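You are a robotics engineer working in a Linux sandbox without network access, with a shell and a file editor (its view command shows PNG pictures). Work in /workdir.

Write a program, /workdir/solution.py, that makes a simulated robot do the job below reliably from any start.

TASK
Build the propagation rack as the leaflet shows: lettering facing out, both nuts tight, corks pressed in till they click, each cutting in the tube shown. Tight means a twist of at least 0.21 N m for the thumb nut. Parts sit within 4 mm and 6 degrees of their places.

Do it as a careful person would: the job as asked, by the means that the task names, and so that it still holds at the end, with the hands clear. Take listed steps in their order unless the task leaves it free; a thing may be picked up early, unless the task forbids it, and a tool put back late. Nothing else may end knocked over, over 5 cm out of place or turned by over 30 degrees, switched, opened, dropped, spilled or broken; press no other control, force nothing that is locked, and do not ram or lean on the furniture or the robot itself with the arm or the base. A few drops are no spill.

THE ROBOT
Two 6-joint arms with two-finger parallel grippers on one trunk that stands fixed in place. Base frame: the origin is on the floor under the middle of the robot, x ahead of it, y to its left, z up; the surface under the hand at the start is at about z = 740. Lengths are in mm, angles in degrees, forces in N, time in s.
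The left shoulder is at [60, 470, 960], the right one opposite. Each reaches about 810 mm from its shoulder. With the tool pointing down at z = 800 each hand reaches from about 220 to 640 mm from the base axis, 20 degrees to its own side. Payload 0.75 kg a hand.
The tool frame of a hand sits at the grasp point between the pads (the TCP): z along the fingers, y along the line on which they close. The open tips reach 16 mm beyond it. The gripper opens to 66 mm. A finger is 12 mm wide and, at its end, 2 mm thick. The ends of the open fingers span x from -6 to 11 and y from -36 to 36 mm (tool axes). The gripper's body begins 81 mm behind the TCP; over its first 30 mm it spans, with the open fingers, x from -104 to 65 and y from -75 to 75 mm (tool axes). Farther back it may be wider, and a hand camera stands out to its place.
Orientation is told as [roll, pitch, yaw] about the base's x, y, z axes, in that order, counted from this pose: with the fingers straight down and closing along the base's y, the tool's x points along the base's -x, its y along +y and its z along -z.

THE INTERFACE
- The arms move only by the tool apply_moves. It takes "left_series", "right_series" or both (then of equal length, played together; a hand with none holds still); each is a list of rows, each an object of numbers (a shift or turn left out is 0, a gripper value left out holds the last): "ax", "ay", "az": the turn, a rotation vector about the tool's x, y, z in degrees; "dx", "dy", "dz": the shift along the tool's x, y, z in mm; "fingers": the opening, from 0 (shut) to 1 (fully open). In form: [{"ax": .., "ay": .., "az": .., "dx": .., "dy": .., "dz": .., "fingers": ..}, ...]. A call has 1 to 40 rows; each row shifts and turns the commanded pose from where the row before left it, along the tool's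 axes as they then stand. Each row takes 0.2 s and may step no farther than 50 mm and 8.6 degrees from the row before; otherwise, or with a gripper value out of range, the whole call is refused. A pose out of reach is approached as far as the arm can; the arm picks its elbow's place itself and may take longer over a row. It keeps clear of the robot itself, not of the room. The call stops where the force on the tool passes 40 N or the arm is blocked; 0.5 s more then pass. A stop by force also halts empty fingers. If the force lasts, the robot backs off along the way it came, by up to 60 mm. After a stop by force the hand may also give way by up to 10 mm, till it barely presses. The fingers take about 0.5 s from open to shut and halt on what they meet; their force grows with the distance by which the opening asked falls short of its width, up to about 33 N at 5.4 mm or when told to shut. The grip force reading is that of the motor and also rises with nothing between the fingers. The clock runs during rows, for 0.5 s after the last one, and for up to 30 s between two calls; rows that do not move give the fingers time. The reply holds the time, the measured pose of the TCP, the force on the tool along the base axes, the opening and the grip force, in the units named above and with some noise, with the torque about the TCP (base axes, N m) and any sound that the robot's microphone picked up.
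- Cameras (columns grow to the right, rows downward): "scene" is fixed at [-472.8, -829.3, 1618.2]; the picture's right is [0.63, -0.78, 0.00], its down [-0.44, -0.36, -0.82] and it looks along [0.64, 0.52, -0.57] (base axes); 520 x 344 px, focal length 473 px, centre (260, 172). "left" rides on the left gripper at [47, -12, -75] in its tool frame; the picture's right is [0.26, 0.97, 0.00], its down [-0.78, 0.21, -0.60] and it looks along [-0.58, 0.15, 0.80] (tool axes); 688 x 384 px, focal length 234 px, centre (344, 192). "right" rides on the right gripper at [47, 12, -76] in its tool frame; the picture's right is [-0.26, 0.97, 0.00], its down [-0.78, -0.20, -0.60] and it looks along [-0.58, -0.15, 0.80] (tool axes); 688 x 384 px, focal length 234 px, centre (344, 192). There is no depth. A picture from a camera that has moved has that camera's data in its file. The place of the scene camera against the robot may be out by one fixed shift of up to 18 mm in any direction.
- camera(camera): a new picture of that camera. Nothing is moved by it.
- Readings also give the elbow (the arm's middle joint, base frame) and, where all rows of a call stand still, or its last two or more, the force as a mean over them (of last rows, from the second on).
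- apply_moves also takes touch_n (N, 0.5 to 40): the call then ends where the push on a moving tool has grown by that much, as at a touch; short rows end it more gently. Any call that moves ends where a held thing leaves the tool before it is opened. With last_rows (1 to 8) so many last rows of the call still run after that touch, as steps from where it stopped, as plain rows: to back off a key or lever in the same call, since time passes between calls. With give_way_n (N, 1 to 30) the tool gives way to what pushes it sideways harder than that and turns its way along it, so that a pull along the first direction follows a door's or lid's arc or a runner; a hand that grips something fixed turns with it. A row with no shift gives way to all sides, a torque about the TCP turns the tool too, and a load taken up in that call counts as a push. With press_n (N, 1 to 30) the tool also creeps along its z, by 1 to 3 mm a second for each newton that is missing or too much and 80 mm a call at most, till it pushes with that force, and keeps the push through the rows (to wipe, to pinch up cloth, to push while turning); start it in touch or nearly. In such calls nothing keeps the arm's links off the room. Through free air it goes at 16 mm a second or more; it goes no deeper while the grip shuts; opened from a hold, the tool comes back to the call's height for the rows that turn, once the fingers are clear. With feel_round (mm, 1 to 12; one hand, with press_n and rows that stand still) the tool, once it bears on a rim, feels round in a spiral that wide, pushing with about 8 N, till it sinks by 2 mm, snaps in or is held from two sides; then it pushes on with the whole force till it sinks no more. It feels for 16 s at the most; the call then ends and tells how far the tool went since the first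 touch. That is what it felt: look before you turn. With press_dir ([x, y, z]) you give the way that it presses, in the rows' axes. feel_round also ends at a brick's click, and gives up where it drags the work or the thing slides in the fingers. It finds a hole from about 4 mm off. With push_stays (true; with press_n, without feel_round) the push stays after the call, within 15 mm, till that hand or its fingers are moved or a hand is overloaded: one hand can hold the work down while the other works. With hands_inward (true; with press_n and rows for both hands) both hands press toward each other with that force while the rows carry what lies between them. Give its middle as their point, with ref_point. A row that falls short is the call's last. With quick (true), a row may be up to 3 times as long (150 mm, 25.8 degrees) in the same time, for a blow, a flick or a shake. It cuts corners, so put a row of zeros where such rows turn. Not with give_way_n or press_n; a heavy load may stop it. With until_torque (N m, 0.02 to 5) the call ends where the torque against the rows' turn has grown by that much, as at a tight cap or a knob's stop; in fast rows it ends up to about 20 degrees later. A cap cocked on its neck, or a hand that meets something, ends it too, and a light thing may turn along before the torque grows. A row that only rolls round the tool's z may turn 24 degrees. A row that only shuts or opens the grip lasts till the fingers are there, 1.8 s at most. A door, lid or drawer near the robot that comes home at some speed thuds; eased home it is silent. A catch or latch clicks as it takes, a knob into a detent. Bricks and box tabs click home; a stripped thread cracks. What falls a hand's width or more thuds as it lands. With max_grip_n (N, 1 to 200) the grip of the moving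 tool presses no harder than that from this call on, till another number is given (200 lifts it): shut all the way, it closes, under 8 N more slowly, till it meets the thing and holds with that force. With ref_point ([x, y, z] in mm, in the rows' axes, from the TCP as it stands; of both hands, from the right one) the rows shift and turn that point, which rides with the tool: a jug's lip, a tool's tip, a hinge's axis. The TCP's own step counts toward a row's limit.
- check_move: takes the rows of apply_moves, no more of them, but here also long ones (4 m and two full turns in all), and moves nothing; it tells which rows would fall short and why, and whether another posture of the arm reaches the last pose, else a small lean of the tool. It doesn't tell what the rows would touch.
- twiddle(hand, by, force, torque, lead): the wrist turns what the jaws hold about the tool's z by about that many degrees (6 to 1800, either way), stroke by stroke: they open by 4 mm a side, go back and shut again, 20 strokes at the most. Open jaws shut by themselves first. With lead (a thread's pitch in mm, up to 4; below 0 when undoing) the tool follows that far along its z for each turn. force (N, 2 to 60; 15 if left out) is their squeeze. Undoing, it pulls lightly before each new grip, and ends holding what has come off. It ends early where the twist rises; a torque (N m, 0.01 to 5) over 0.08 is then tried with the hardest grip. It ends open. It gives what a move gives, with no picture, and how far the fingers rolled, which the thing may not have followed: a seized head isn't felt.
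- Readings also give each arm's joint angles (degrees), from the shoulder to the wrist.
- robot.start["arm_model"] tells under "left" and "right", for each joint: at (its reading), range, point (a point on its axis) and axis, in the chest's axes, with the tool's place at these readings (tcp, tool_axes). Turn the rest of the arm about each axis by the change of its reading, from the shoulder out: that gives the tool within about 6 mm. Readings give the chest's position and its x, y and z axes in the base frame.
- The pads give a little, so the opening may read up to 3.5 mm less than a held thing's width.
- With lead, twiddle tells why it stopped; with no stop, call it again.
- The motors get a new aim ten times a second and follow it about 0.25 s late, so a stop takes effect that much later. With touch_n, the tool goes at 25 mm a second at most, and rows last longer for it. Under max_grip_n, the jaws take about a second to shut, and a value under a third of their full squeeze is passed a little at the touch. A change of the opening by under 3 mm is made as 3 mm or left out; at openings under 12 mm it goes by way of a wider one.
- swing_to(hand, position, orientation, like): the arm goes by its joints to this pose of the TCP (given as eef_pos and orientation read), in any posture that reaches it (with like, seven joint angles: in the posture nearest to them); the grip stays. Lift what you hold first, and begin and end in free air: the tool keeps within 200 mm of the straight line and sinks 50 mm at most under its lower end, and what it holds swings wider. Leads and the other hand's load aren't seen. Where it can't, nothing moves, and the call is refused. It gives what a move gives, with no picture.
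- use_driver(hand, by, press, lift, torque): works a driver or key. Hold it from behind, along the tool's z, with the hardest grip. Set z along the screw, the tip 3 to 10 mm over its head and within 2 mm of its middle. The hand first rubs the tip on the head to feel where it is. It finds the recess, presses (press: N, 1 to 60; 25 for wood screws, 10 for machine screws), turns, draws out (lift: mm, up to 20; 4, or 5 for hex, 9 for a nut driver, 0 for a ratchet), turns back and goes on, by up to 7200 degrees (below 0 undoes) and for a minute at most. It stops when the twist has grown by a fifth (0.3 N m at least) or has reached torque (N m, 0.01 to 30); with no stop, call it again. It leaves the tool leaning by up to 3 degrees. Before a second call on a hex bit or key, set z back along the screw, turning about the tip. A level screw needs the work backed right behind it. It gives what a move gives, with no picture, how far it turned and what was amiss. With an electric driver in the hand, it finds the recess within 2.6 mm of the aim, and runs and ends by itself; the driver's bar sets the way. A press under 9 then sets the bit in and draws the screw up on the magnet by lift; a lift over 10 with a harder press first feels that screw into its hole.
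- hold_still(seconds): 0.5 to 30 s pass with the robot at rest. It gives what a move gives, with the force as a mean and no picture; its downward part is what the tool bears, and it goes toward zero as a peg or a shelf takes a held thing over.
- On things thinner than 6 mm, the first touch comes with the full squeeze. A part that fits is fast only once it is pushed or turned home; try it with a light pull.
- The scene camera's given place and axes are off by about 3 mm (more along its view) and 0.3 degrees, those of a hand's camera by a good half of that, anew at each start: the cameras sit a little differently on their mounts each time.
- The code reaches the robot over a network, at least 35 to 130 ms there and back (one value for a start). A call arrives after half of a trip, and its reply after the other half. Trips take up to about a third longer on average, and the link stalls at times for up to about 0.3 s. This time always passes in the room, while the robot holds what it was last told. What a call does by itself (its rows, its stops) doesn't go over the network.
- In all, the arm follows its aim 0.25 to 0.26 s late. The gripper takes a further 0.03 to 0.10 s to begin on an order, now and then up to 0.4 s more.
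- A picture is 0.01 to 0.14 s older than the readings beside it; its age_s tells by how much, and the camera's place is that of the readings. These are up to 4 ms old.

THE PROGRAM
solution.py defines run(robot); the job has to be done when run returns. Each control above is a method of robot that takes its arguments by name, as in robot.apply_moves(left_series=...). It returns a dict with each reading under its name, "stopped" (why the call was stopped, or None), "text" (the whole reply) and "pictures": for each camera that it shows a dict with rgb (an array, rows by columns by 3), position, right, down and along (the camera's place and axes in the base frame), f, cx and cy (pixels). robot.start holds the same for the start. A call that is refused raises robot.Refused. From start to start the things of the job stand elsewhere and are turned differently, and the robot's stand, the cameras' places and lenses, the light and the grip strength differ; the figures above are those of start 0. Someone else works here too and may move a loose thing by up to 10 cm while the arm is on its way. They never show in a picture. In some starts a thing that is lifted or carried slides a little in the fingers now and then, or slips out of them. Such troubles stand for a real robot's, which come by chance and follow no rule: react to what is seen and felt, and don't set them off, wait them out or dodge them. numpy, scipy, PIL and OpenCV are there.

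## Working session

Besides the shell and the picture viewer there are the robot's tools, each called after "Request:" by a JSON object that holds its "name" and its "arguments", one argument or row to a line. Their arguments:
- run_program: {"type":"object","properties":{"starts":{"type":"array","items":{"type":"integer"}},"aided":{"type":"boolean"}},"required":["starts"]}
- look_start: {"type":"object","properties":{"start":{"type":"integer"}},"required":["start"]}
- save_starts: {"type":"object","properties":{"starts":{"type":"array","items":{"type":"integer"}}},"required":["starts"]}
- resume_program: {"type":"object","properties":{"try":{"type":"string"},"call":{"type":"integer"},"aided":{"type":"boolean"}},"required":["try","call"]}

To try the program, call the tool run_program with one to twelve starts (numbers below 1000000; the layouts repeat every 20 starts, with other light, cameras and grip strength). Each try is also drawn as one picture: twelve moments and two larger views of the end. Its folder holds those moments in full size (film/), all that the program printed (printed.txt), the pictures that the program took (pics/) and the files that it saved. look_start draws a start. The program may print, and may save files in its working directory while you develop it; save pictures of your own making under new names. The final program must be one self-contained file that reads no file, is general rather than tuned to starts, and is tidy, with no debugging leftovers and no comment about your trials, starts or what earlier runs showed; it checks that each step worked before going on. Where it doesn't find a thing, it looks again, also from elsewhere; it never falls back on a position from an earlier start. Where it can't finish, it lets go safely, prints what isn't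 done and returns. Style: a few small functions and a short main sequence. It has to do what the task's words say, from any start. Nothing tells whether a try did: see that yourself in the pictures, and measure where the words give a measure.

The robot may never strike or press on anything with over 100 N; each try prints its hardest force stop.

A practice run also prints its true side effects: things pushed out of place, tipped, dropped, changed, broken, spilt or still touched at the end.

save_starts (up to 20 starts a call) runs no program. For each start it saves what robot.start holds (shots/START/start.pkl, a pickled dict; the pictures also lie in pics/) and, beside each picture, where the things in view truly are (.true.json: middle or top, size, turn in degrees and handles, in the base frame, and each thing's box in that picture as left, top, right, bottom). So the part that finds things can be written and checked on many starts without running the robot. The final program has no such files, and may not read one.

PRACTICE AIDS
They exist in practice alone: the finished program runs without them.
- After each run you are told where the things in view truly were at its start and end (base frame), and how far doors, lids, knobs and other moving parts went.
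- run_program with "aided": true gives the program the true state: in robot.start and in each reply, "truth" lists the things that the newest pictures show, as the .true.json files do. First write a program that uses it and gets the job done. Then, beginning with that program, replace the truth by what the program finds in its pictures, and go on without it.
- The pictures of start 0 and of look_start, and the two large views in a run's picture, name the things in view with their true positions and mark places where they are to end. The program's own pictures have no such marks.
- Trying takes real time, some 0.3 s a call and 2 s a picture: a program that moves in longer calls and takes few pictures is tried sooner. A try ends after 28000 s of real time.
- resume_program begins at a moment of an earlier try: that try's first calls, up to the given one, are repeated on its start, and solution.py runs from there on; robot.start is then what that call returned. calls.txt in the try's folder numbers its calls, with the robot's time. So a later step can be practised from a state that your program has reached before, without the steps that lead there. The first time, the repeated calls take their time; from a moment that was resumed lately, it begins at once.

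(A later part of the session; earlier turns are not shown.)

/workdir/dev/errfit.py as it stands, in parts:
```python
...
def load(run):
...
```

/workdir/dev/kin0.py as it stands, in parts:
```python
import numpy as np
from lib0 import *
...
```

```bash
cd /workdir; mkdir -p src; cat > src/00_head.py <<'E'
"""Builds the propagation rack with two arms and their hand cameras.

The arms are first calibrated from a round of pictures.  Every part has a small 3D model that is
fitted to the edges in the pictures: before it is picked, in the hand, and again where it ends.
Lengths are in mm, angles in degrees, and a pose is a 4x4 matrix in the robot's base frame.
"""
import itertools

import cv2
import numpy as np
from scipy import ndimage
from scipy.optimize import least_squares
from scipy.spatial import ConvexHull
from scipy.spatial.transform import Rotation

TABLE = 740.0
X, Y, Z = np.eye(3)


class Trouble(Exception):
    """A step did not work."""


# ---------------------------------------------------------------- poses

def shift(x=0.0, y=0.0, z=0.0):
    pose = np.eye(4)
    pose[:3, 3] = x, y, z
    return pose


def spin(axis, angle):
    """Turns about axis 0, 1 or 2, one for each angle given."""
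    angle = np.radians(angle)
    pose = np.tile(np.eye(4), np.shape(angle) + (1, 1))
    i, j = (axis + 1) % 3, (axis + 2) % 3
    pose[..., i, i] = pose[..., j, j] = np.cos(angle)
    pose[..., j, i], pose[..., i, j] = np.sin(angle), -np.sin(angle)
    return pose


def nudge(step):
    """The pose made of a shift (step[:3]) and a rotation vector (step[3:])."""
    pose = shift(*step[:3])
    pose[:3, :3] = cv2.Rodrigues(np.radians(np.asarray(step[3:], float)))[0]
    return pose


def step_between(a, b):
    """The shift and rotation vector, in the axes of a, that lead from a to b."""
    change = inv(a) @ b
    return np.r_[change[:3, 3], Rotation.from_matrix(change[:3, :3]).as_rotvec(degrees=True)]


def put(pose, points):
    """Points given in a frame, as seen from outside it."""
    return np.asarray(points, float) @ np.swapaxes(pose[..., :3, :3], -1, -2) + (
        pose[:3, 3] if pose.ndim == 2 else pose[..., None, :3, 3])


def unit(vectors):
    return vectors / np.maximum(norm(vectors, axis=-1, keepdims=True), 1e-9)


def frame(origin, z_axis, x_hint=X):
    """The pose at origin with this z axis and its x axis as near to x_hint as can be."""
    z = unit(np.asarray(z_axis, float))
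    y = unit(np.cross(z, np.asarray(x_hint) + [1e-4, 2e-4, 3e-4]))
    pose = shift(*origin)
    pose[:3, :3] = np.c_[np.cross(y, z), y, z]
    return pose


def tilt(pose):
    """How far the z axis leans from straight up."""
    return np.degrees(np.arccos(np.clip(pose[..., 2, 2], -1, 1)))


def heading(vector):
    return np.degrees(np.arctan2(vector[..., 1], vector[..., 0]))


def pointing(at, yaw=0.0, lean=0.0, roll=0.0):
    """A tool pose: the fingers point down and lean by `lean` toward the heading `yaw`."""
    return shift(*at) @ spin(2, yaw) @ spin(1, 180 - lean) @ spin(0, roll)


E
sed -i 's/^import numpy as np$/import numpy as np\nfrom numpy.linalg import inv, norm/' src/00_head.py
cat > src/20_arm.py <<'E'
# ---------------------------------------------------------------- the arms

UPPER_ARM, FOREARM, HAND_LENGTH = np.array([59.55, 0, 300]), 300.0, 199.7
JOINT_LOW = np.array([-170, -95, 24, -165, 10, -170])     # the elbow and the wrist stay bent
JOINT_HIGH = np.array([170, 66, 165, 165, 122, 170])
OPENING = 66.0


def link_poses(q):
    """Upper arm, forearm and tool, seen from the shoulder."""
    upper = spin(2, q[..., 0]) @ spin(1, q[..., 1])
    fore = upper @ shift(*UPPER_ARM) @ spin(1, q[..., 2])
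    wrist = fore @ shift(z=FOREARM) @ spin(2, q[..., 3]) @ spin(1, q[..., 4])
    return upper, fore, wrist @ shift(z=HAND_LENGTH) @ spin(2, q[..., 5])


def joint_angles(tool):
    """The joints that give this tool pose, seen from the shoulder; NaN if it is too far."""
    wrist = tool[..., :3, 3] - HAND_LENGTH * tool[..., :3, 2]
    upper, crank = norm(UPPER_ARM), np.arctan2(UPPER_ARM[0], UPPER_ARM[2])
    cos = ((wrist ** 2).sum(-1) - upper ** 2 - FOREARM ** 2) / (2 * upper * FOREARM)
    bend = np.arccos(np.where(abs(cos) <= 1, cos, np.nan))
    shoulder = (np.arctan2(norm(wrist[..., :2], axis=-1), wrist[..., 2]) - crank
                - np.arctan2(FOREARM * np.sin(bend), upper + FOREARM * cos))
    waist, shoulder, elbow = heading(wrist), np.degrees(shoulder), np.degrees(bend + crank)
    rest = spin(1, -shoulder - elbow) @ spin(2, -waist) @ tool
    return np.stack([waist, shoulder, elbow, heading(rest[..., :3, 2]), tilt(rest),
                     heading(rest[..., 2, :2] * [-1, 1])], -1)


def camera_pose(picture):
    return frame(picture["position"], picture["along"], picture["right"])


class Arm:
    """One arm.  Joint angles are as read; poses are true ones, by the calibration in `errors`."""

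    def __init__(self, robot, side):
        self.robot, self.side = robot, side
        self.shoulder = shift(*robot.start["chest position"]) @ shift(*robot.start["arm_model"][side]["point"][1])
        self.errors = np.zeros((3, 6))    # of the shoulder's pose, the joints and the camera's pose
        self.read(robot.start)
        self.aim = self.read_pose
        self.mount = inv(self.read_pose) @ camera_pose(robot.start["pictures"][side])
        self.other = self.held = None

    def read(self, reply):
        turn = Rotation.from_euler("xyz", reply[self.side + "_orientation"], degrees=True).as_rotvec(degrees=True)
        self.read_pose = nudge(np.r_[reply[self.side + "_eef_pos"], turn]) @ spin(1, 180)
        self.q = joint_angles(inv(self.shoulder) @ self.read_pose)
        self.width = reply[self.side + "_gripper_width"]
        self.reply = reply

    def links(self, q):
        return [self.shoulder @ nudge(self.errors[0]) @ link for link in link_poses(q + self.errors[1])]

    def tool(self, q=None):
        return self.links(self.q if q is None else q)[2]

    def camera(self, q):
        return self.tool(q) @ self.mount @ nudge(self.errors[2])

    def solve(self, tool):
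        """The joints for these tool poses; NaN where they are out of range."""
        q = joint_angles(inv(self.shoulder @ nudge(self.errors[0])) @ tool) - self.errors[1]
        return np.where(((q > JOINT_LOW) & (q < JOINT_HIGH)).all(-1, keepdims=True), q, np.nan)

    def aimed(self):
        return joint_angles(inv(self.shoulder) @ self.aim)

    def rows_along(self, path):
        rows = []
        for goal in self.shoulder @ link_poses(np.array(path))[2]:
            rows.append(dict(zip(("dx", "dy", "dz", "ax", "ay", "az"), step_between(self.aim, goal).tolist())))
            self.aim = goal
        return rows

    def send(self, rows, **options):
        for first in range(0, len(rows), 40):
            self.read(self.robot.apply_moves(**{self.side + "_series": rows[first:first + 40]}, **options))
            if self.reply["stopped"]:
                self.aim = self.read_pose
                break
        return self.reply["stopped"]

    def travel(self, goal, pace=1.0):
        """Goes straight by the joints, starting and ending gently."""
        start = self.aimed()
        for count in itertools.count(2):
            share = np.linspace(0, 1, count + 1)
            path = start + np.outer((share + (1 - np.cos(np.pi * share)) / 2) / 2, goal - start)
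            poses = link_poses(path)[2]
            steps = inv(poses[:-1]) @ poses[1:]
            turns = Rotation.from_matrix(steps[:, :3, :3]).magnitude()
            if norm(steps[:, :3, 3], axis=1).max() < 48 * pace and np.degrees(turns.max()) < 8.3 * pace:
                return self.send(self.rows_along(path[1:]) + [{}, {}])


E
cat > dev/build.py <<'E'
"""build.py [dev-script]: joins src/*.py into solution.py; with a dev script, appends the recorder and that script."""
import glob,sys,os
os.chdir('/workdir')
text=''.join(open(f).read() for f in sorted(glob.glob('src/*.py'))).rstrip()+'\n'
open('dev/sol.py','w').write(text)
if len(sys.argv)>1:
    text+='\n\n'+open('dev/rec.py').read()
    for f in sys.argv[1:]:
        if f!='-': text+='\n'+open(f).read()
    text+='\nrun=recorded(run)\n'
open('solution.py','w').write(text)
print(text.count('\n'),'lines')
E
cat > dev/rec.py <<'E'
import pickle,time as _time,traceback,os,sys
np.set_printoptions(precision=2,suppress=True,linewidth=190)
cv2.setNumThreads(1)
def say(*a):
    with open('out.txt','a') as f: print(*a,file=f)
class Recorder:
    def __init__(s,robot):
        s._r=robot; s.start=robot.start; s.Refused=robot.Refused; s.log=[('start',{},s.slim(robot.start))]; s.calls=0
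    def slim(s,r):
        return {k:({c:{a:b for a,b in p.items() if a!='rgb'} for c,p in v.items()} if k=='pictures' else v) for k,v in r.items()}
    def __getattr__(s,name):
        f=getattr(s._r,name)
        def call(**k):
            s.calls+=1
            try: r=f(**k)
            except s.Refused as e:
                s.log.append((name,k,str(e))); say('REFUSED',name,str(e)[:300]); raise
            s.log.append((name,k,s.slim(r))); return r
        return call
def recorded(run):
    def outer(robot):
        global REC
        REC=Recorder(robot); t=_time.process_time()
        try: run(REC)
        except BaseException:
            say(traceback.format_exc()); print(traceback.format_exc()[-600:])
        finally:
            say('cpu',round(_time.process_time()-t,1),'calls',REC.calls); pickle.dump(REC.log,open('rec.pkl','wb'))
    return outer
E
cat > dev/x_survey.py <<'E'
SURVEY = [(300, 330, 985, 0, 0, 0), (400, 400, 985, -90, 10, 0), (420, 330, 1000, 0, 22, -15), (400, 220, 985, -80, 15, 10),
          (500, 280, 1020, -160, 5, 0), (440, 100, 1020, -170, 0, -15), (380, 60, 1000, -80, 25, 0), (330, -20, 985, -30, 12, 15),
          (420, 80, 1000, -10, 25, 0), (310, 130, 985, 0, 8, -12), (380, 60, 985, 75, 12, 0), (400, 200, 985, 70, 8, 15)]
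def run(robot):
    arms=[Arm(robot,s) for s in('left','right')]
    park=lambda a,s:a.travel(a.solve(pointing((280,s*330,1050))))
    park(arms[1],-1)
    T={t['name']:t for t in robot.start['truth']}
    for a,s in zip(arms,(1,-1)):
        for x,y,z,yaw,lean,roll in SURVEY:
            q=a.solve(pointing((x,s*y,z),s*yaw,lean,s*roll))
            if np.isnan(q).any(): say('no',x,y); continue
            a.travel(q); r=robot.camera(camera=a.side); T.update({t['name']:t for t in r['truth']})
        park(a,s)
    for a,s in zip(arms,(1,-1)):
        b=np.array(T['rack base']['centre'])
        if s>0: c=np.array(T['name plate']['centre']); L=[(c+[20,-40,0],-30,10,900),(c+[80,0,0],40,15,900),(c+[120,-30,0],-70,20,910)]
        else: c=np.array(T['name plate']['centre'])+[20,-660,0]; L=[(c+[20,40,0],0,20,985),(c+[100,0,0],70,25,985),(c+[120,30,0],-70,25,985)]
        L+=[(b+[-20,s*120,0],-s*50,20,900),(b+[-60,s*40,0],-s*40,35,900),(b+[-130,s*100,0],-s*20,15,900)]
        for i,(at,yaw,lean,z) in enumerate(L):
            d=spin(2,yaw)[:3,0]*np.tan(np.radians(lean+12))*(z+60-at[2])
            p=np.r_[(at-d+spin(2,yaw)[:3,0]*(47*np.cos(np.radians(lean))+75*np.sin(np.radians(lean))))[:2],z]
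            if s<0 and p[1]<-200: p[2]=985
            q=a.solve(pointing(p,yaw,lean))
            if np.isnan(q).any(): say('no',p); continue
            if s<0 and i==3: a.travel(a.solve(pointing((330,-130,1000))))
            a.travel(q); robot.camera(camera=a.side)
        a.travel(a.solve(pointing((300,s*130,1030)))); park(a,s)
E
python3 dev/build.py dev/x_survey.py; python3 - <<'E'
import sys; sys.path.insert(0,'/workdir/dev')
from sol import *
import pickle
np.set_printoptions(precision=1,suppress=True,linewidth=170)
class R: start=pickle.load(open('/workdir/shots/0/start.pkl','rb'))
exec(open('/workdir/dev/x_survey.py').read())
for side,s in(('left',1),('right',-1)):
    a=Arm(R,side); print(a.q,R.start[side+'_joint angles'],step_between(np.eye(4),a.mount), a.tool()[:3,3])
    if s>0:
      for x,y,z,yaw,lean,roll in SURVEY: print(a.solve(pointing((x,s*y,z),s*yaw,lean,s*roll)))
print(pointing((0,0,0),0,20))
E
```

```text
246 lines
[-52.5  19.9  69.5  -0.   91.9 -52.4] [52.5, 20.0, 0.0, 69.3, 0.1, 92.0, 52.4] [ 46.4 -13.3 -75.2 -31.2 -23.9  72.4] [ 336.1  109.8 1025.5]
[-30.2 -13.3 119.    0.   74.3 -30.2]
[ -5.9  -1.3 106.8 -10.4  73.8  86.9]
[-33.7  -0.5 106.3  26.9  66.7 -45.8]
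[-27.9  12.   90.7 -18.4  76.8  57.5]
[-22.   27.8  58.1  -3.4  97.8 137.7]
[-40.7  27.1  60.5  -9.6  80.8 129.9]
[-47.   18.3  80.4 -15.3  60.9  38.1]
[-58.4  29.5  64.   -8.1  69.1 -25.1]
[-53.6  22.2  74.5  18.6  65.9 -48.6]
[-59.7  17.3  82.4  12.9  86.9 -62. ]
[ -55.5   43.3   38.5    9.5  105.8 -128.5]
[ -44.5    8.7   95.1   14.5   66.3 -118.2]
[31.9  4.7 84.8 -0.  91.6 31.8] [31.9, 4.7, 0.0, 84.7, 0.0, 91.7, 31.7] [ 45.6  13.7 -75.6 -25.6 -33.3 100.7] [ 382.9 -269.  1057.1]
[[-0.9  0.   0.3  0. ]
 [ 0.   1.   0.   0. ]
 [-0.3  0.  -0.9  0. ]
 [ 0.   0.   0.   1. ]]
```

Request:
{"name": "run_program", "arguments": {
  "starts": [0,1,2,3,4,5,6,7,8,9],
  "aided": true
}}

```text
start 0: the program ran to its end; ended at 128 s after 80 calls; force stops 0; side effects: none; picture: runs/008_start0/film.png
truly, at the start (base frame, mm): rack base middle [401.0, -90.0, 753.0], turned -86.0 degrees; rack rail middle [258.0, -56.0, 746.0], turned -96.0 degrees; name plate middle [285.0, 255.0, 770.0], turned -90.0 degrees; rack upright middle [445.0, 305.0, 798.0], turned -90.0 degrees; rack upright middle [445.0, 205.0, 798.0], turned -90.0 degrees; rooting tube middle [306.0, -325.0, 804.0], turned -90.0 degrees; green cutting middle [426.0, -437.0, 845.0], turned -90.0 degrees; rooting tube middle [306.0, -381.0, 804.0], turned -90.0 degrees; pink cutting middle [425.0, -325.0, 845.0], turned -90.0 degrees; rooting tube middle [306.0, -437.0, 804.0], turned -90.0 degrees; white cutting middle [426.0, -493.0, 845.0], turned -90.0 degrees; rooting tube middle [307.0, -493.0, 804.0], turned -90.0 degrees; purple cutting middle [425.0, -381.0, 845.0], turned -90.0 degrees; thumb nut middle [388.0, 263.0, 757.0], turned -88.0 degrees; thumb nut middle [268.0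, 181.0, 757.0], turned -69.0 degrees; bored cork middle [335.0, 336.0, 760.0], turned -90.0 degrees
truly, at the end (base frame, mm): rack base middle [401.0, -90.0, 753.0], turned -86.0 degrees; rack rail middle [258.0, -56.0, 746.0], turned -96.0 degrees; name plate middle [285.0, 255.0, 770.0], turned -90.0 degrees; rack upright middle [445.0, 305.0, 798.0], turned -90.0 degrees; rack upright middle [445.0, 205.0, 798.0], turned -90.0 degrees; rooting tube middle [306.0, -325.0, 804.0], turned -90.0 degrees; green cutting middle [426.0, -437.0, 845.0], turned -90.0 degrees; rooting tube middle [306.0, -381.0, 804.0], turned -90.0 degrees; pink cutting middle [425.0, -325.0, 845.0], turned -90.0 degrees; rooting tube middle [306.0, -437.0, 804.0], turned -90.0 degrees; white cutting middle [426.0, -493.0, 845.0], turned -90.0 degrees; rooting tube middle [307.0, -493.0, 804.0], turned -90.0 degrees; purple cutting middle [425.0, -381.0, 845.0], turned -90.0 degrees; thumb nut middle [388.0, 263.0, 757.0], turned -88.0 degrees; thumb nut middle [268.0, 181.0, 757.0], turned -69.0 degrees; bored cork middle [335.0, 336.0, 760.0], turned -90.0 degrees

start 1: the program ran to its end; ended at 124 s after 80 calls; force stops 0; side effects: none; picture: runs/008_start1/film.png
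truly, at the start (base frame, mm): rack base middle [444.0, -90.0, 753.0], turned -90.0 degrees; rack rail middle [320.0, -103.0, 746.0], turned -91.0 degrees; name plate middle [335.0, 255.0, 770.0], turned -90.0 degrees; rack upright middle [495.0, 305.0, 798.0], turned -90.0 degrees; rack upright middle [495.0, 205.0, 798.0], turned -90.0 degrees; rooting tube middle [370.0, -316.0, 804.0], turned -90.0 degrees; green cutting middle [351.0, -282.0, 786.0], turned 156.0 degrees; rooting tube middle [370.0, -372.0, 804.0], turned -90.0 degrees; pink cutting middle [490.0, -316.0, 845.0], turned -90.0 degrees; rooting tube middle [370.0, -428.0, 804.0], turned -90.0 degrees; white cutting middle [490.0, -484.0, 845.0], turned -90.0 degrees; rooting tube middle [370.0, -484.0, 804.0], turned -90.0 degrees; purple cutting middle [490.0, -372.0, 845.0], turned -90.0 degrees; thumb nut middle [438.0, 300.0, 757.0], turned -90.0 degrees; thumb nut middle [438.0, 210.0, 757.0], turned -90.0 degrees; bored cork middle [385.0, 336.0, 760.0], turned -90.0 degrees
truly, at the end (base frame, mm): rack base middle [444.0, -90.0, 753.0], turned -90.0 degrees; rack rail middle [320.0, -103.0, 746.0], turned -91.0 degrees; name plate middle [335.0, 255.0, 770.0], turned -90.0 degrees; rack upright middle [495.0, 305.0, 798.0], turned -90.0 degrees; rack upright middle [495.0, 205.0, 798.0], turned -90.0 degrees; rooting tube middle [370.0, -316.0, 804.0], turned -90.0 degrees; green cutting middle [351.0, -282.0, 786.0], turned 156.0 degrees; rooting tube middle [370.0, -372.0, 804.0], turned -90.0 degrees; pink cutting middle [490.0, -316.0, 845.0], turned -90.0 degrees; rooting tube middle [370.0, -428.0, 804.0], turned -90.0 degrees; white cutting middle [490.0, -484.0, 845.0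], turned -90.0 degrees; rooting tube middle [370.0, -484.0, 804.0], turned -90.0 degrees; purple cutting middle [490.0, -372.0, 845.0], turned -90.0 degrees; thumb nut middle [438.0, 300.0, 757.0], turned -90.0 degrees; thumb nut middle [438.0, 210.0, 757.0], turned -90.0 degrees; bored cork middle [385.0, 336.0, 760.0], turned -90.0 degrees

start 2: the program ran to its end; ended at 123 s after 80 calls; force stops 0; side effects: none; picture: runs/008_start2/film.png
truly, at the start (base frame, mm): rack base middle [522.0, 26.0, 753.0], turned -111.0 degrees; rack rail middle [355.0, 28.0, 746.0], turned -85.0 degrees; name plate middle [385.0, 355.0, 770.0], turned -90.0 degrees; rack upright middle [545.0, 405.0, 798.0], turned -90.0 degrees; rack upright middle [545.0, 305.0, 798.0], turned -90.0 degrees; rooting tube middle [420.0, -216.0, 804.0], turned -90.0 degrees; green cutting middle [540.0, -328.0, 845.0], turned -90.0 degrees; rooting tube middle [420.0, -272.0, 804.0], turned -90.0 degrees; pink cutting middle [540.0, -216.0, 845.0], turned -90.0 degrees; rooting tube middle [420.0, -328.0, 804.0], turned -90.0 degrees; white cutting middle [540.0, -384.0, 845.0], turned -90.0 degrees; rooting tube middle [420.0, -384.0, 804.0], turned -90.0 degrees; purple cutting middle [269.0, -284.0, 742.0], turned 27.0 degrees; thumb nut middle [488.0, 400.0, 757.0], turned -90.0 degrees; thumb nut middle [488.0, 310.0, 757.0], turned -90.0 degrees; bored cork middle [435.0, 436.0, 760.0], turned -90.0 degrees
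truly, at the end (base frame, mm): rack base middle [522.0, 26.0, 753.0], turned -111.0 degrees; rack rail middle [355.0, 28.0, 746.0], turned -85.0 degrees; name plate middle [385.0, 355.0, 770.0], turned -90.0 degrees; rack upright middle [545.0, 405.0, 798.0], turned -90.0 degrees; rack upright middle [545.0, 305.0, 798.0], turned -90.0 degrees; rooting tube middle [420.0, -216.0, 804.0], turned -90.0 degrees; green cutting middle [540.0, -328.0, 845.0], turned -90.0 degrees; rooting tube middle [420.0, -272.0, 804.0], turned -90.0 degrees; pink cutting middle [540.0, -216.0, 845.0], turned -90.0 degrees; rooting tube middle [420.0, -328.0, 804.0], turned -90.0 degrees; white cutting middle [540.0, -384.0, 845.0], turned -90.0 degrees; rooting tube middle [420.0, -384.0, 804.0], turned -90.0 degrees; purple cutting middle [269.0, -284.0, 742.0], turned 27.0 degrees; thumb nut middle [488.0, 400.0, 757.0], turned -90.0 degrees; thumb nut middle [488.0, 310.0, 757.0], turned -90.0 degrees; bored cork middle [435.0, 436.0, 760.0], turned -90.0 degrees

start 3: the program ran to its end; ended at 124 s after 80 calls; force stops 0; side effects: none; picture: runs/008_start3/film.png
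truly, at the start (base frame, mm): rack base middle [458.0, -40.0, 753.0], turned -84.0 degrees; rack rail middle [320.0, -35.0, 746.0], turned -94.0 degrees; name plate middle [335.0, 305.0, 770.0], turned -90.0 degrees; rack upright middle [589.0, 387.0, 748.0], turned -5.0 degrees; rack upright middle [495.0, 255.0, 798.0], turned -90.0 degrees; rooting tube middle [330.0, -279.0, 804.0], turned -86.0 degrees; green cutting middle [458.0, -381.0, 845.0], turned -86.0 degrees; rooting tube middle [334.0, -335.0, 804.0], turned -86.0 degrees; pink cutting middle [449.0, -270.0, 845.0], turned -86.0 degrees; rooting tube middle [338.0, -391.0, 804.0], turned -86.0 degrees; white cutting middle [462.0, -437.0, 845.0], turned -86.0 degrees; rooting tube middle [343.0, -447.0, 804.0], turned -86.0 degrees; purple cutting middle [453.0, -326.0, 845.0], turned -86.0 degrees; thumb nut middle [438.0, 350.0, 757.0], turned -90.0 degrees; thumb nut middle [438.0, 260.0, 757.0], turned -90.0 degrees; bored cork middle [385.0, 386.0, 760.0], turned -90.0 degrees
truly, at the end (base frame, mm): rack base middle [458.0, -40.0, 753.0], turned -84.0 degrees; rack rail middle [320.0, -35.0, 746.0], turned -94.0 degrees; name plate middle [335.0, 305.0, 770.0], turned -90.0 degrees; rack upright middle [589.0, 387.0, 748.0], turned -5.0 degrees; rack upright middle [495.0, 255.0, 798.0], turned -90.0 degrees; rooting tube middle [330.0, -279.0, 804.0], turned -86.0 degrees; green cutting middle [458.0, -381.0, 845.0], turned -86.0 degrees; rooting tube middle [334.0, -335.0, 804.0], turned -86.0 degrees; pink cutting middle [449.0, -270.0, 845.0], turned -86.0 degrees; rooting tube middle [338.0, -391.0, 804.0], turned -86.0 degrees; white cutting middle [462.0, -437.0, 845.0], turned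 -86.0 degrees; rooting tube middle [343.0, -447.0, 804.0], turned -86.0 degrees; purple cutting middle [453.0, -326.0, 845.0], turned -86.0 degrees; thumb nut middle [438.0, 350.0, 757.0], turned -90.0 degrees; thumb nut middle [438.0, 260.0, 757.0], turned -90.0 degrees; bored cork middle [385.0, 386.0, 760.0], turned -90.0 degrees

start 4: the program ran to its end; ended at 124 s after 80 calls; force stops 0; side effects: none; picture: runs/008_start4/film.png
truly, at the start (base frame, mm): rack base middle [501.0, 39.0, 753.0], turned -88.0 degrees; rack rail middle [361.0, 38.0, 746.0], turned -93.0 degrees; name plate middle [385.0, 355.0, 770.0], turned -90.0 degrees; rack upright middle [628.0, 415.0, 757.0], turned 161.0 degrees; rack upright middle [545.0, 305.0, 798.0], turned -90.0 degrees; rooting tube middle [399.0, -222.0, 804.0], turned -97.0 degrees; green cutting middle [505.0, -348.0, 845.0], turned -97.0 degrees; rooting tube middle [393.0, -278.0, 804.0], turned -97.0 degrees; pink cutting middle [535.0, -267.0, 750.0], turned 173.0 degrees; rooting tube middle [386.0, -334.0, 804.0], turned -97.0 degrees; white cutting middle [498.0, -404.0, 845.0], turned -97.0 degrees; rooting tube middle [379.0, -389.0, 804.0], turned -97.0 degrees; purple cutting middle [603.0, -310.0, 766.0], turned 36.0 degrees; thumb nut middle [488.0, 400.0, 757.0], turned -90.0 degrees; thumb nut middle [488.0, 310.0, 757.0], turned -90.0 degrees; bored cork middle [435.0, 436.0, 760.0], turned -90.0 degrees
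truly, at the end (base frame, mm): rack base middle [501.0, 39.0, 753.0], turned -88.0 degrees; rack rail middle [361.0, 38.0, 746.0], turned -93.0 degrees; name plate middle [385.0, 355.0, 770.0], turned -90.0 degrees; rack upright middle [628.0, 415.0, 757.0], turned 161.0 degrees; rack upright middle [545.0, 305.0, 798.0], turned -90.0 degrees; rooting tube middle [399.0, -222.0, 804.0], turned -97.0 degrees; green cutting middle [505.0, -348.0, 845.0], turned -97.0 degrees; rooting tube middle [393.0, -278.0, 804.0], turned -97.0 degrees; pink cutting middle [535.0, -267.0, 750.0], turned 173.0 degrees; rooting tube middle [386.0, -334.0, 804.0], turned -97.0 degrees; white cutting middle [498.0, -404.0, 845.0], turned -97.0 degrees; rooting tube middle [379.0, -389.0, 804.0], turned -97.0 degrees; purple cutting middle [603.0, -310.0, 766.0], turned 36.0 degrees; thumb nut middle [488.0, 400.0, 757.0], turned -90.0 degrees; thumb nut middle [488.0, 310.0, 757.0], turned -90.0 degrees; bored cork middle [435.0, 436.0, 760.0], turned -90.0 degrees

start 5: the program ran to its end; ended at 127 s after 80 calls; force stops 0; side effects: none; picture: runs/008_start5/film.png
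truly, at the start (base frame, mm): rack base middle [423.0, -73.0, 753.0], turned -84.0 degrees; rack rail middle [259.0, -100.0, 746.0], turned -86.0 degrees; name plate middle [285.0, 255.0, 770.0], turned -90.0 degrees; rack upright middle [445.0, 305.0, 798.0], turned -90.0 degrees; rack upright middle [445.0, 205.0, 798.0], turned -90.0 degrees; rooting tube middle [315.0, -318.0, 804.0], turned -89.0 degrees; green cutting middle [437.0, -426.0, 845.0], turned -89.0 degrees; rooting tube middle [316.0, -374.0, 804.0], turned -89.0 degrees; pink cutting middle [434.0, -314.0, 845.0], turned -89.0 degrees; rooting tube middle [318.0, -430.0, 804.0], turned -89.0 degrees; white cutting middle [439.0, -482.0, 845.0], turned -89.0 degrees; rooting tube middle [319.0, -486.0, 804.0], turned -89.0 degrees; purple cutting middle [436.0, -370.0, 845.0], turned -89.0 degrees; thumb nut middle [388.0, 300.0, 757.0], turned -90.0 degrees; thumb nut middle [384.0, 376.0, 750.0], turned 176.0 degrees; bored cork middle [335.0, 336.0, 760.0], turned -90.0 degrees
truly, at the end (base frame, mm): rack base middle [423.0, -73.0, 753.0], turned -84.0 degrees; rack rail middle [259.0, -100.0, 746.0], turned -86.0 degrees; name plate middle [285.0, 255.0, 770.0], turned -90.0 degrees; rack upright middle [445.0, 305.0, 798.0], turned -90.0 degrees; rack upright middle [445.0, 205.0, 798.0], turned -90.0 degrees; rooting tube middle [315.0, -318.0, 804.0], turned -89.0 degrees; green cutting middle [437.0, -426.0, 845.0], turned -89.0 degrees; rooting tube middle [316.0, -374.0, 804.0], turned -89.0 degrees; pink cutting middle [434.0, -314.0, 845.0], turned -89.0 degrees; rooting tube middle [318.0, -430.0, 804.0], turned -89.0 degrees; white cutting middle [439.0, -482.0, 845.0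], turned -89.0 degrees; rooting tube middle [319.0, -486.0, 804.0], turned -89.0 degrees; purple cutting middle [436.0, -370.0, 845.0], turned -89.0 degrees; thumb nut middle [388.0, 300.0, 757.0], turned -90.0 degrees; thumb nut middle [384.0, 376.0, 750.0], turned 176.0 degrees; bored cork middle [335.0, 336.0, 760.0], turned -90.0 degrees

start 6: the program ran to its end; ended at 129 s after 80 calls; force stops 0; side effects: none; picture: runs/008_start6/film.png
truly, at the start (base frame, mm): rack base middle [441.0, -41.0, 753.0], turned -82.0 degrees; rack rail middle [321.0, -46.0, 746.0], turned -90.0 degrees; name plate middle [335.0, 305.0, 770.0], turned -90.0 degrees; rack upright middle [495.0, 355.0, 798.0], turned -90.0 degrees; rack upright middle [495.0, 255.0, 798.0], turned -90.0 degrees; rooting tube middle [354.0, -277.0, 804.0], turned -87.0 degrees; green cutting middle [478.0, -383.0, 845.0], turned -87.0 degrees; rooting tube middle [356.0, -333.0, 804.0], turned -87.0 degrees; pink cutting middle [473.0, -271.0, 845.0], turned -87.0 degrees; rooting tube middle [359.0, -389.0, 804.0], turned -87.0 degrees; white cutting middle [484.0, -497.0, 759.0], turned 119.0 degrees; rooting tube middle [361.0, -445.0, 804.0], turned -87.0 degrees; purple cutting middle [476.0, -327.0, 845.0], turned -87.0 degrees; thumb nut middle [438.0, 350.0, 757.0], turned -90.0 degrees; thumb nut middle [438.0, 260.0, 757.0], turned -90.0 degrees; bored cork middle [385.0, 386.0, 760.0], turned -90.0 degrees
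truly, at the end (base frame, mm): rack base middle [441.0, -41.0, 753.0], turned -82.0 degrees; rack rail middle [321.0, -46.0, 746.0], turned -90.0 degrees; name plate middle [335.0, 305.0, 770.0], turned -90.0 degrees; rack upright middle [495.0, 355.0, 798.0], turned -90.0 degrees; rack upright middle [495.0, 255.0, 798.0], turned -90.0 degrees; rooting tube middle [354.0, -277.0, 804.0], turned -87.0 degrees; green cutting middle [478.0, -383.0, 845.0], turned -87.0 degrees; rooting tube middle [356.0, -333.0, 804.0], turned -87.0 degrees; pink cutting middle [473.0, -271.0, 845.0], turned -87.0 degrees; rooting tube middle [359.0, -389.0, 804.0], turned -87.0 degrees; white cutting middle [484.0, -497.0, 759.0], turned 119.0 degrees; rooting tube middle [361.0, -445.0, 804.0], turned -87.0 degrees; purple cutting middle [476.0, -327.0, 845.0], turned -87.0 degrees; thumb nut middle [438.0, 350.0, 757.0], turned -90.0 degrees; thumb nut middle [438.0, 260.0, 757.0], turned -90.0 degrees; bored cork middle [385.0, 386.0, 760.0], turned -90.0 degrees

start 7: the program ran to its end; ended at 124 s after 80 calls; force stops 0; side effects: none; picture: runs/008_start7/film.png
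truly, at the start (base frame, mm): rack base middle [397.0, -58.0, 753.0], turned -93.0 degrees; rack rail middle [271.0, -88.0, 746.0], turned -85.0 degrees; name plate middle [285.0, 255.0, 770.0], turned -90.0 degrees; rack upright middle [445.0, 305.0, 798.0], turned -90.0 degrees; rack upright middle [445.0, 205.0, 798.0], turned -90.0 degrees; rooting tube middle [279.0, -320.0, 804.0], turned -88.0 degrees; green cutting middle [403.0, -427.0, 845.0], turned -88.0 degrees; rooting tube middle [281.0, -376.0, 804.0], turned -88.0 degrees; pink cutting middle [399.0, -315.0, 845.0], turned -88.0 degrees; rooting tube middle [283.0, -432.0, 804.0], turned -88.0 degrees; white cutting middle [405.0, -483.0, 845.0], turned -88.0 degrees; rooting tube middle [286.0, -488.0, 804.0], turned -88.0 degrees; purple cutting middle [401.0, -371.0, 845.0], turned -88.0 degrees; thumb nut middle [380.0, 262.0, 757.0], turned 93.0 degrees; thumb nut middle [393.0, 182.0, 757.0], turned -102.0 degrees; bored cork middle [335.0, 336.0, 760.0], turned -90.0 degrees
truly, at the end (base frame, mm): rack base middle [397.0, -58.0, 753.0], turned -93.0 degrees; rack rail middle [271.0, -88.0, 746.0], turned -85.0 degrees; name plate middle [285.0, 255.0, 770.0], turned -90.0 degrees; rack upright middle [445.0, 305.0, 798.0], turned -90.0 degrees; rack upright middle [445.0, 205.0, 798.0], turned -90.0 degrees; rooting tube middle [279.0, -320.0, 804.0], turned -88.0 degrees; green cutting middle [403.0, -427.0, 845.0], turned -88.0 degrees; rooting tube middle [281.0, -376.0, 804.0], turned -88.0 degrees; pink cutting middle [399.0, -315.0, 845.0], turned -88.0 degrees; rooting tube middle [283.0, -432.0, 804.0], turned -88.0 degrees; white cutting middle [405.0, -483.0, 845.0],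 turned -88.0 degrees; rooting tube middle [286.0, -488.0, 804.0], turned -88.0 degrees; purple cutting middle [401.0, -371.0, 845.0], turned -88.0 degrees; thumb nut middle [380.0, 262.0, 757.0], turned 93.0 degrees; thumb nut middle [393.0, 182.0, 757.0], turned -102.0 degrees; bored cork middle [335.0, 336.0, 760.0], turned -90.0 degrees

start 8: the program ran to its end; ended at 130 s after 80 calls; force stops 0; side effects: none; picture: runs/008_start8/film.png
truly, at the start (base frame, mm): rack base middle [401.0, -56.0, 753.0], turned -93.0 degrees; rack rail middle [260.0, -56.0, 746.0], turned -87.0 degrees; name plate middle [285.0, 255.0, 770.0], turned -90.0 degrees; rack upright middle [445.0, 305.0, 798.0], turned -90.0 degrees; rack upright middle [445.0, 205.0, 798.0], turned -90.0 degrees; rooting tube middle [280.0, -332.0, 804.0], turned -81.0 degrees; green cutting middle [415.0, -424.0, 845.0], turned -81.0 degrees; rooting tube middle [288.0, -387.0, 804.0], turned -81.0 degrees; pink cutting middle [425.0, -269.0, 742.0], turned 100.0 degrees; rooting tube middle [297.0, -442.0, 804.0], turned -81.0 degrees; white cutting middle [463.0, -540.0, 759.0], turned 156.0 degrees; rooting tube middle [305.0, -498.0, 804.0], turned -81.0 degrees; purple cutting middle [490.0, -403.0, 763.0], turned -73.0 degrees; thumb nut middle [388.0, 300.0, 757.0], turned -90.0 degrees; thumb nut middle [388.0, 210.0, 757.0], turned -90.0 degrees; bored cork middle [335.0, 336.0, 760.0], turned -90.0 degrees
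truly, at the end (base frame, mm): rack base middle [401.0, -56.0, 753.0], turned -93.0 degrees; rack rail middle [260.0, -56.0, 746.0], turned -87.0 degrees; name plate middle [285.0, 255.0, 770.0], turned -90.0 degrees; rack upright middle [445.0, 305.0, 798.0], turned -90.0 degrees; rack upright middle [445.0, 205.0, 798.0], turned -90.0 degrees; rooting tube middle [280.0, -332.0, 804.0], turned -81.0 degrees; green cutting middle [415.0, -424.0, 845.0], turned -81.0 degrees; rooting tube middle [288.0, -387.0, 804.0], turned -81.0 degrees; pink cutting middle [425.0, -269.0, 742.0], turned 100.0 degrees; rooting tube middle [297.0, -442.0, 804.0], turned -81.0 degrees; white cutting middle [463.0, -540.0, 759.0], turned 156.0 degrees; rooting tube middle [305.0, -498.0, 804.0], turned -81.0 degrees; purple cutting middle [490.0, -403.0, 763.0], turned -73.0 degrees; thumb nut middle [388.0, 300.0, 757.0], turned -90.0 degrees; thumb nut middle [388.0, 210.0, 757.0], turned -90.0 degrees; bored cork middle [335.0, 336.0, 760.0], turned -90.0 degrees

start 9: the program ran to its end; ended at 124 s after 80 calls; force stops 0; side effects: none; picture: runs/008_start9/film.png
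truly, at the start (base frame, mm): rack base middle [477.0, -24.0, 753.0], turned -97.0 degrees; rack rail middle [351.0, 4.0, 746.0], turned 90.0 degrees; name plate middle [335.0, 305.0, 770.0], turned -90.0 degrees; rack upright middle [593.0, 393.0, 766.0], turned 92.0 degrees; rack upright middle [495.0, 255.0, 798.0], turned -90.0 degrees; rooting tube middle [370.0, -266.0, 804.0], turned -90.0 degrees; green cutting middle [301.0, -288.0, 759.0], turned 144.0 degrees; rooting tube middle [370.0, -322.0, 804.0], turned -90.0 degrees; pink cutting middle [490.0, -266.0, 845.0], turned -90.0 degrees; rooting tube middle [370.0, -378.0, 804.0], turned -90.0 degrees; white cutting middle [490.0, -434.0, 845.0], turned -90.0 degrees; rooting tube middle [370.0, -434.0, 804.0], turned -90.0 degrees; purple cutting middle [490.0, -322.0, 845.0], turned -90.0 degrees; thumb nut middle [438.0, 350.0, 757.0], turned -90.0 degrees; thumb nut middle [438.0, 260.0, 757.0], turned -90.0 degrees; bored cork middle [385.0, 386.0, 760.0], turned -90.0 degrees
truly, at the end (base frame, mm): rack base middle [477.0, -24.0, 753.0], turned -97.0 degrees; rack rail middle [351.0, 4.0, 746.0], turned 90.0 degrees; name plate middle [335.0, 305.0, 770.0], turned -90.0 degrees; rack upright middle [593.0, 393.0, 766.0], turned 92.0 degrees; rack upright middle [495.0, 255.0, 798.0], turned -90.0 degrees; rooting tube middle [370.0, -266.0, 804.0], turned -90.0 degrees; green cutting middle [301.0, -288.0, 759.0], turned 144.0 degrees; rooting tube middle [370.0, -322.0, 804.0], turned -90.0 degrees; pink cutting middle [490.0, -266.0, 845.0], turned -90.0 degrees; rooting tube middle [370.0, -378.0, 804.0], turned -90.0 degrees; white cutting middle [490.0, -434.0, 845.0], turned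 -90.0 degrees; rooting tube middle [370.0, -434.0, 804.0], turned -90.0 degrees; purple cutting middle [490.0, -322.0, 845.0], turned -90.0 degrees; thumb nut middle [438.0, 350.0, 757.0], turned -90.0 degrees; thumb nut middle [438.0, 260.0, 757.0], turned -90.0 degrees; bored cork middle [385.0, 386.0, 760.0], turned -90.0 degrees
```

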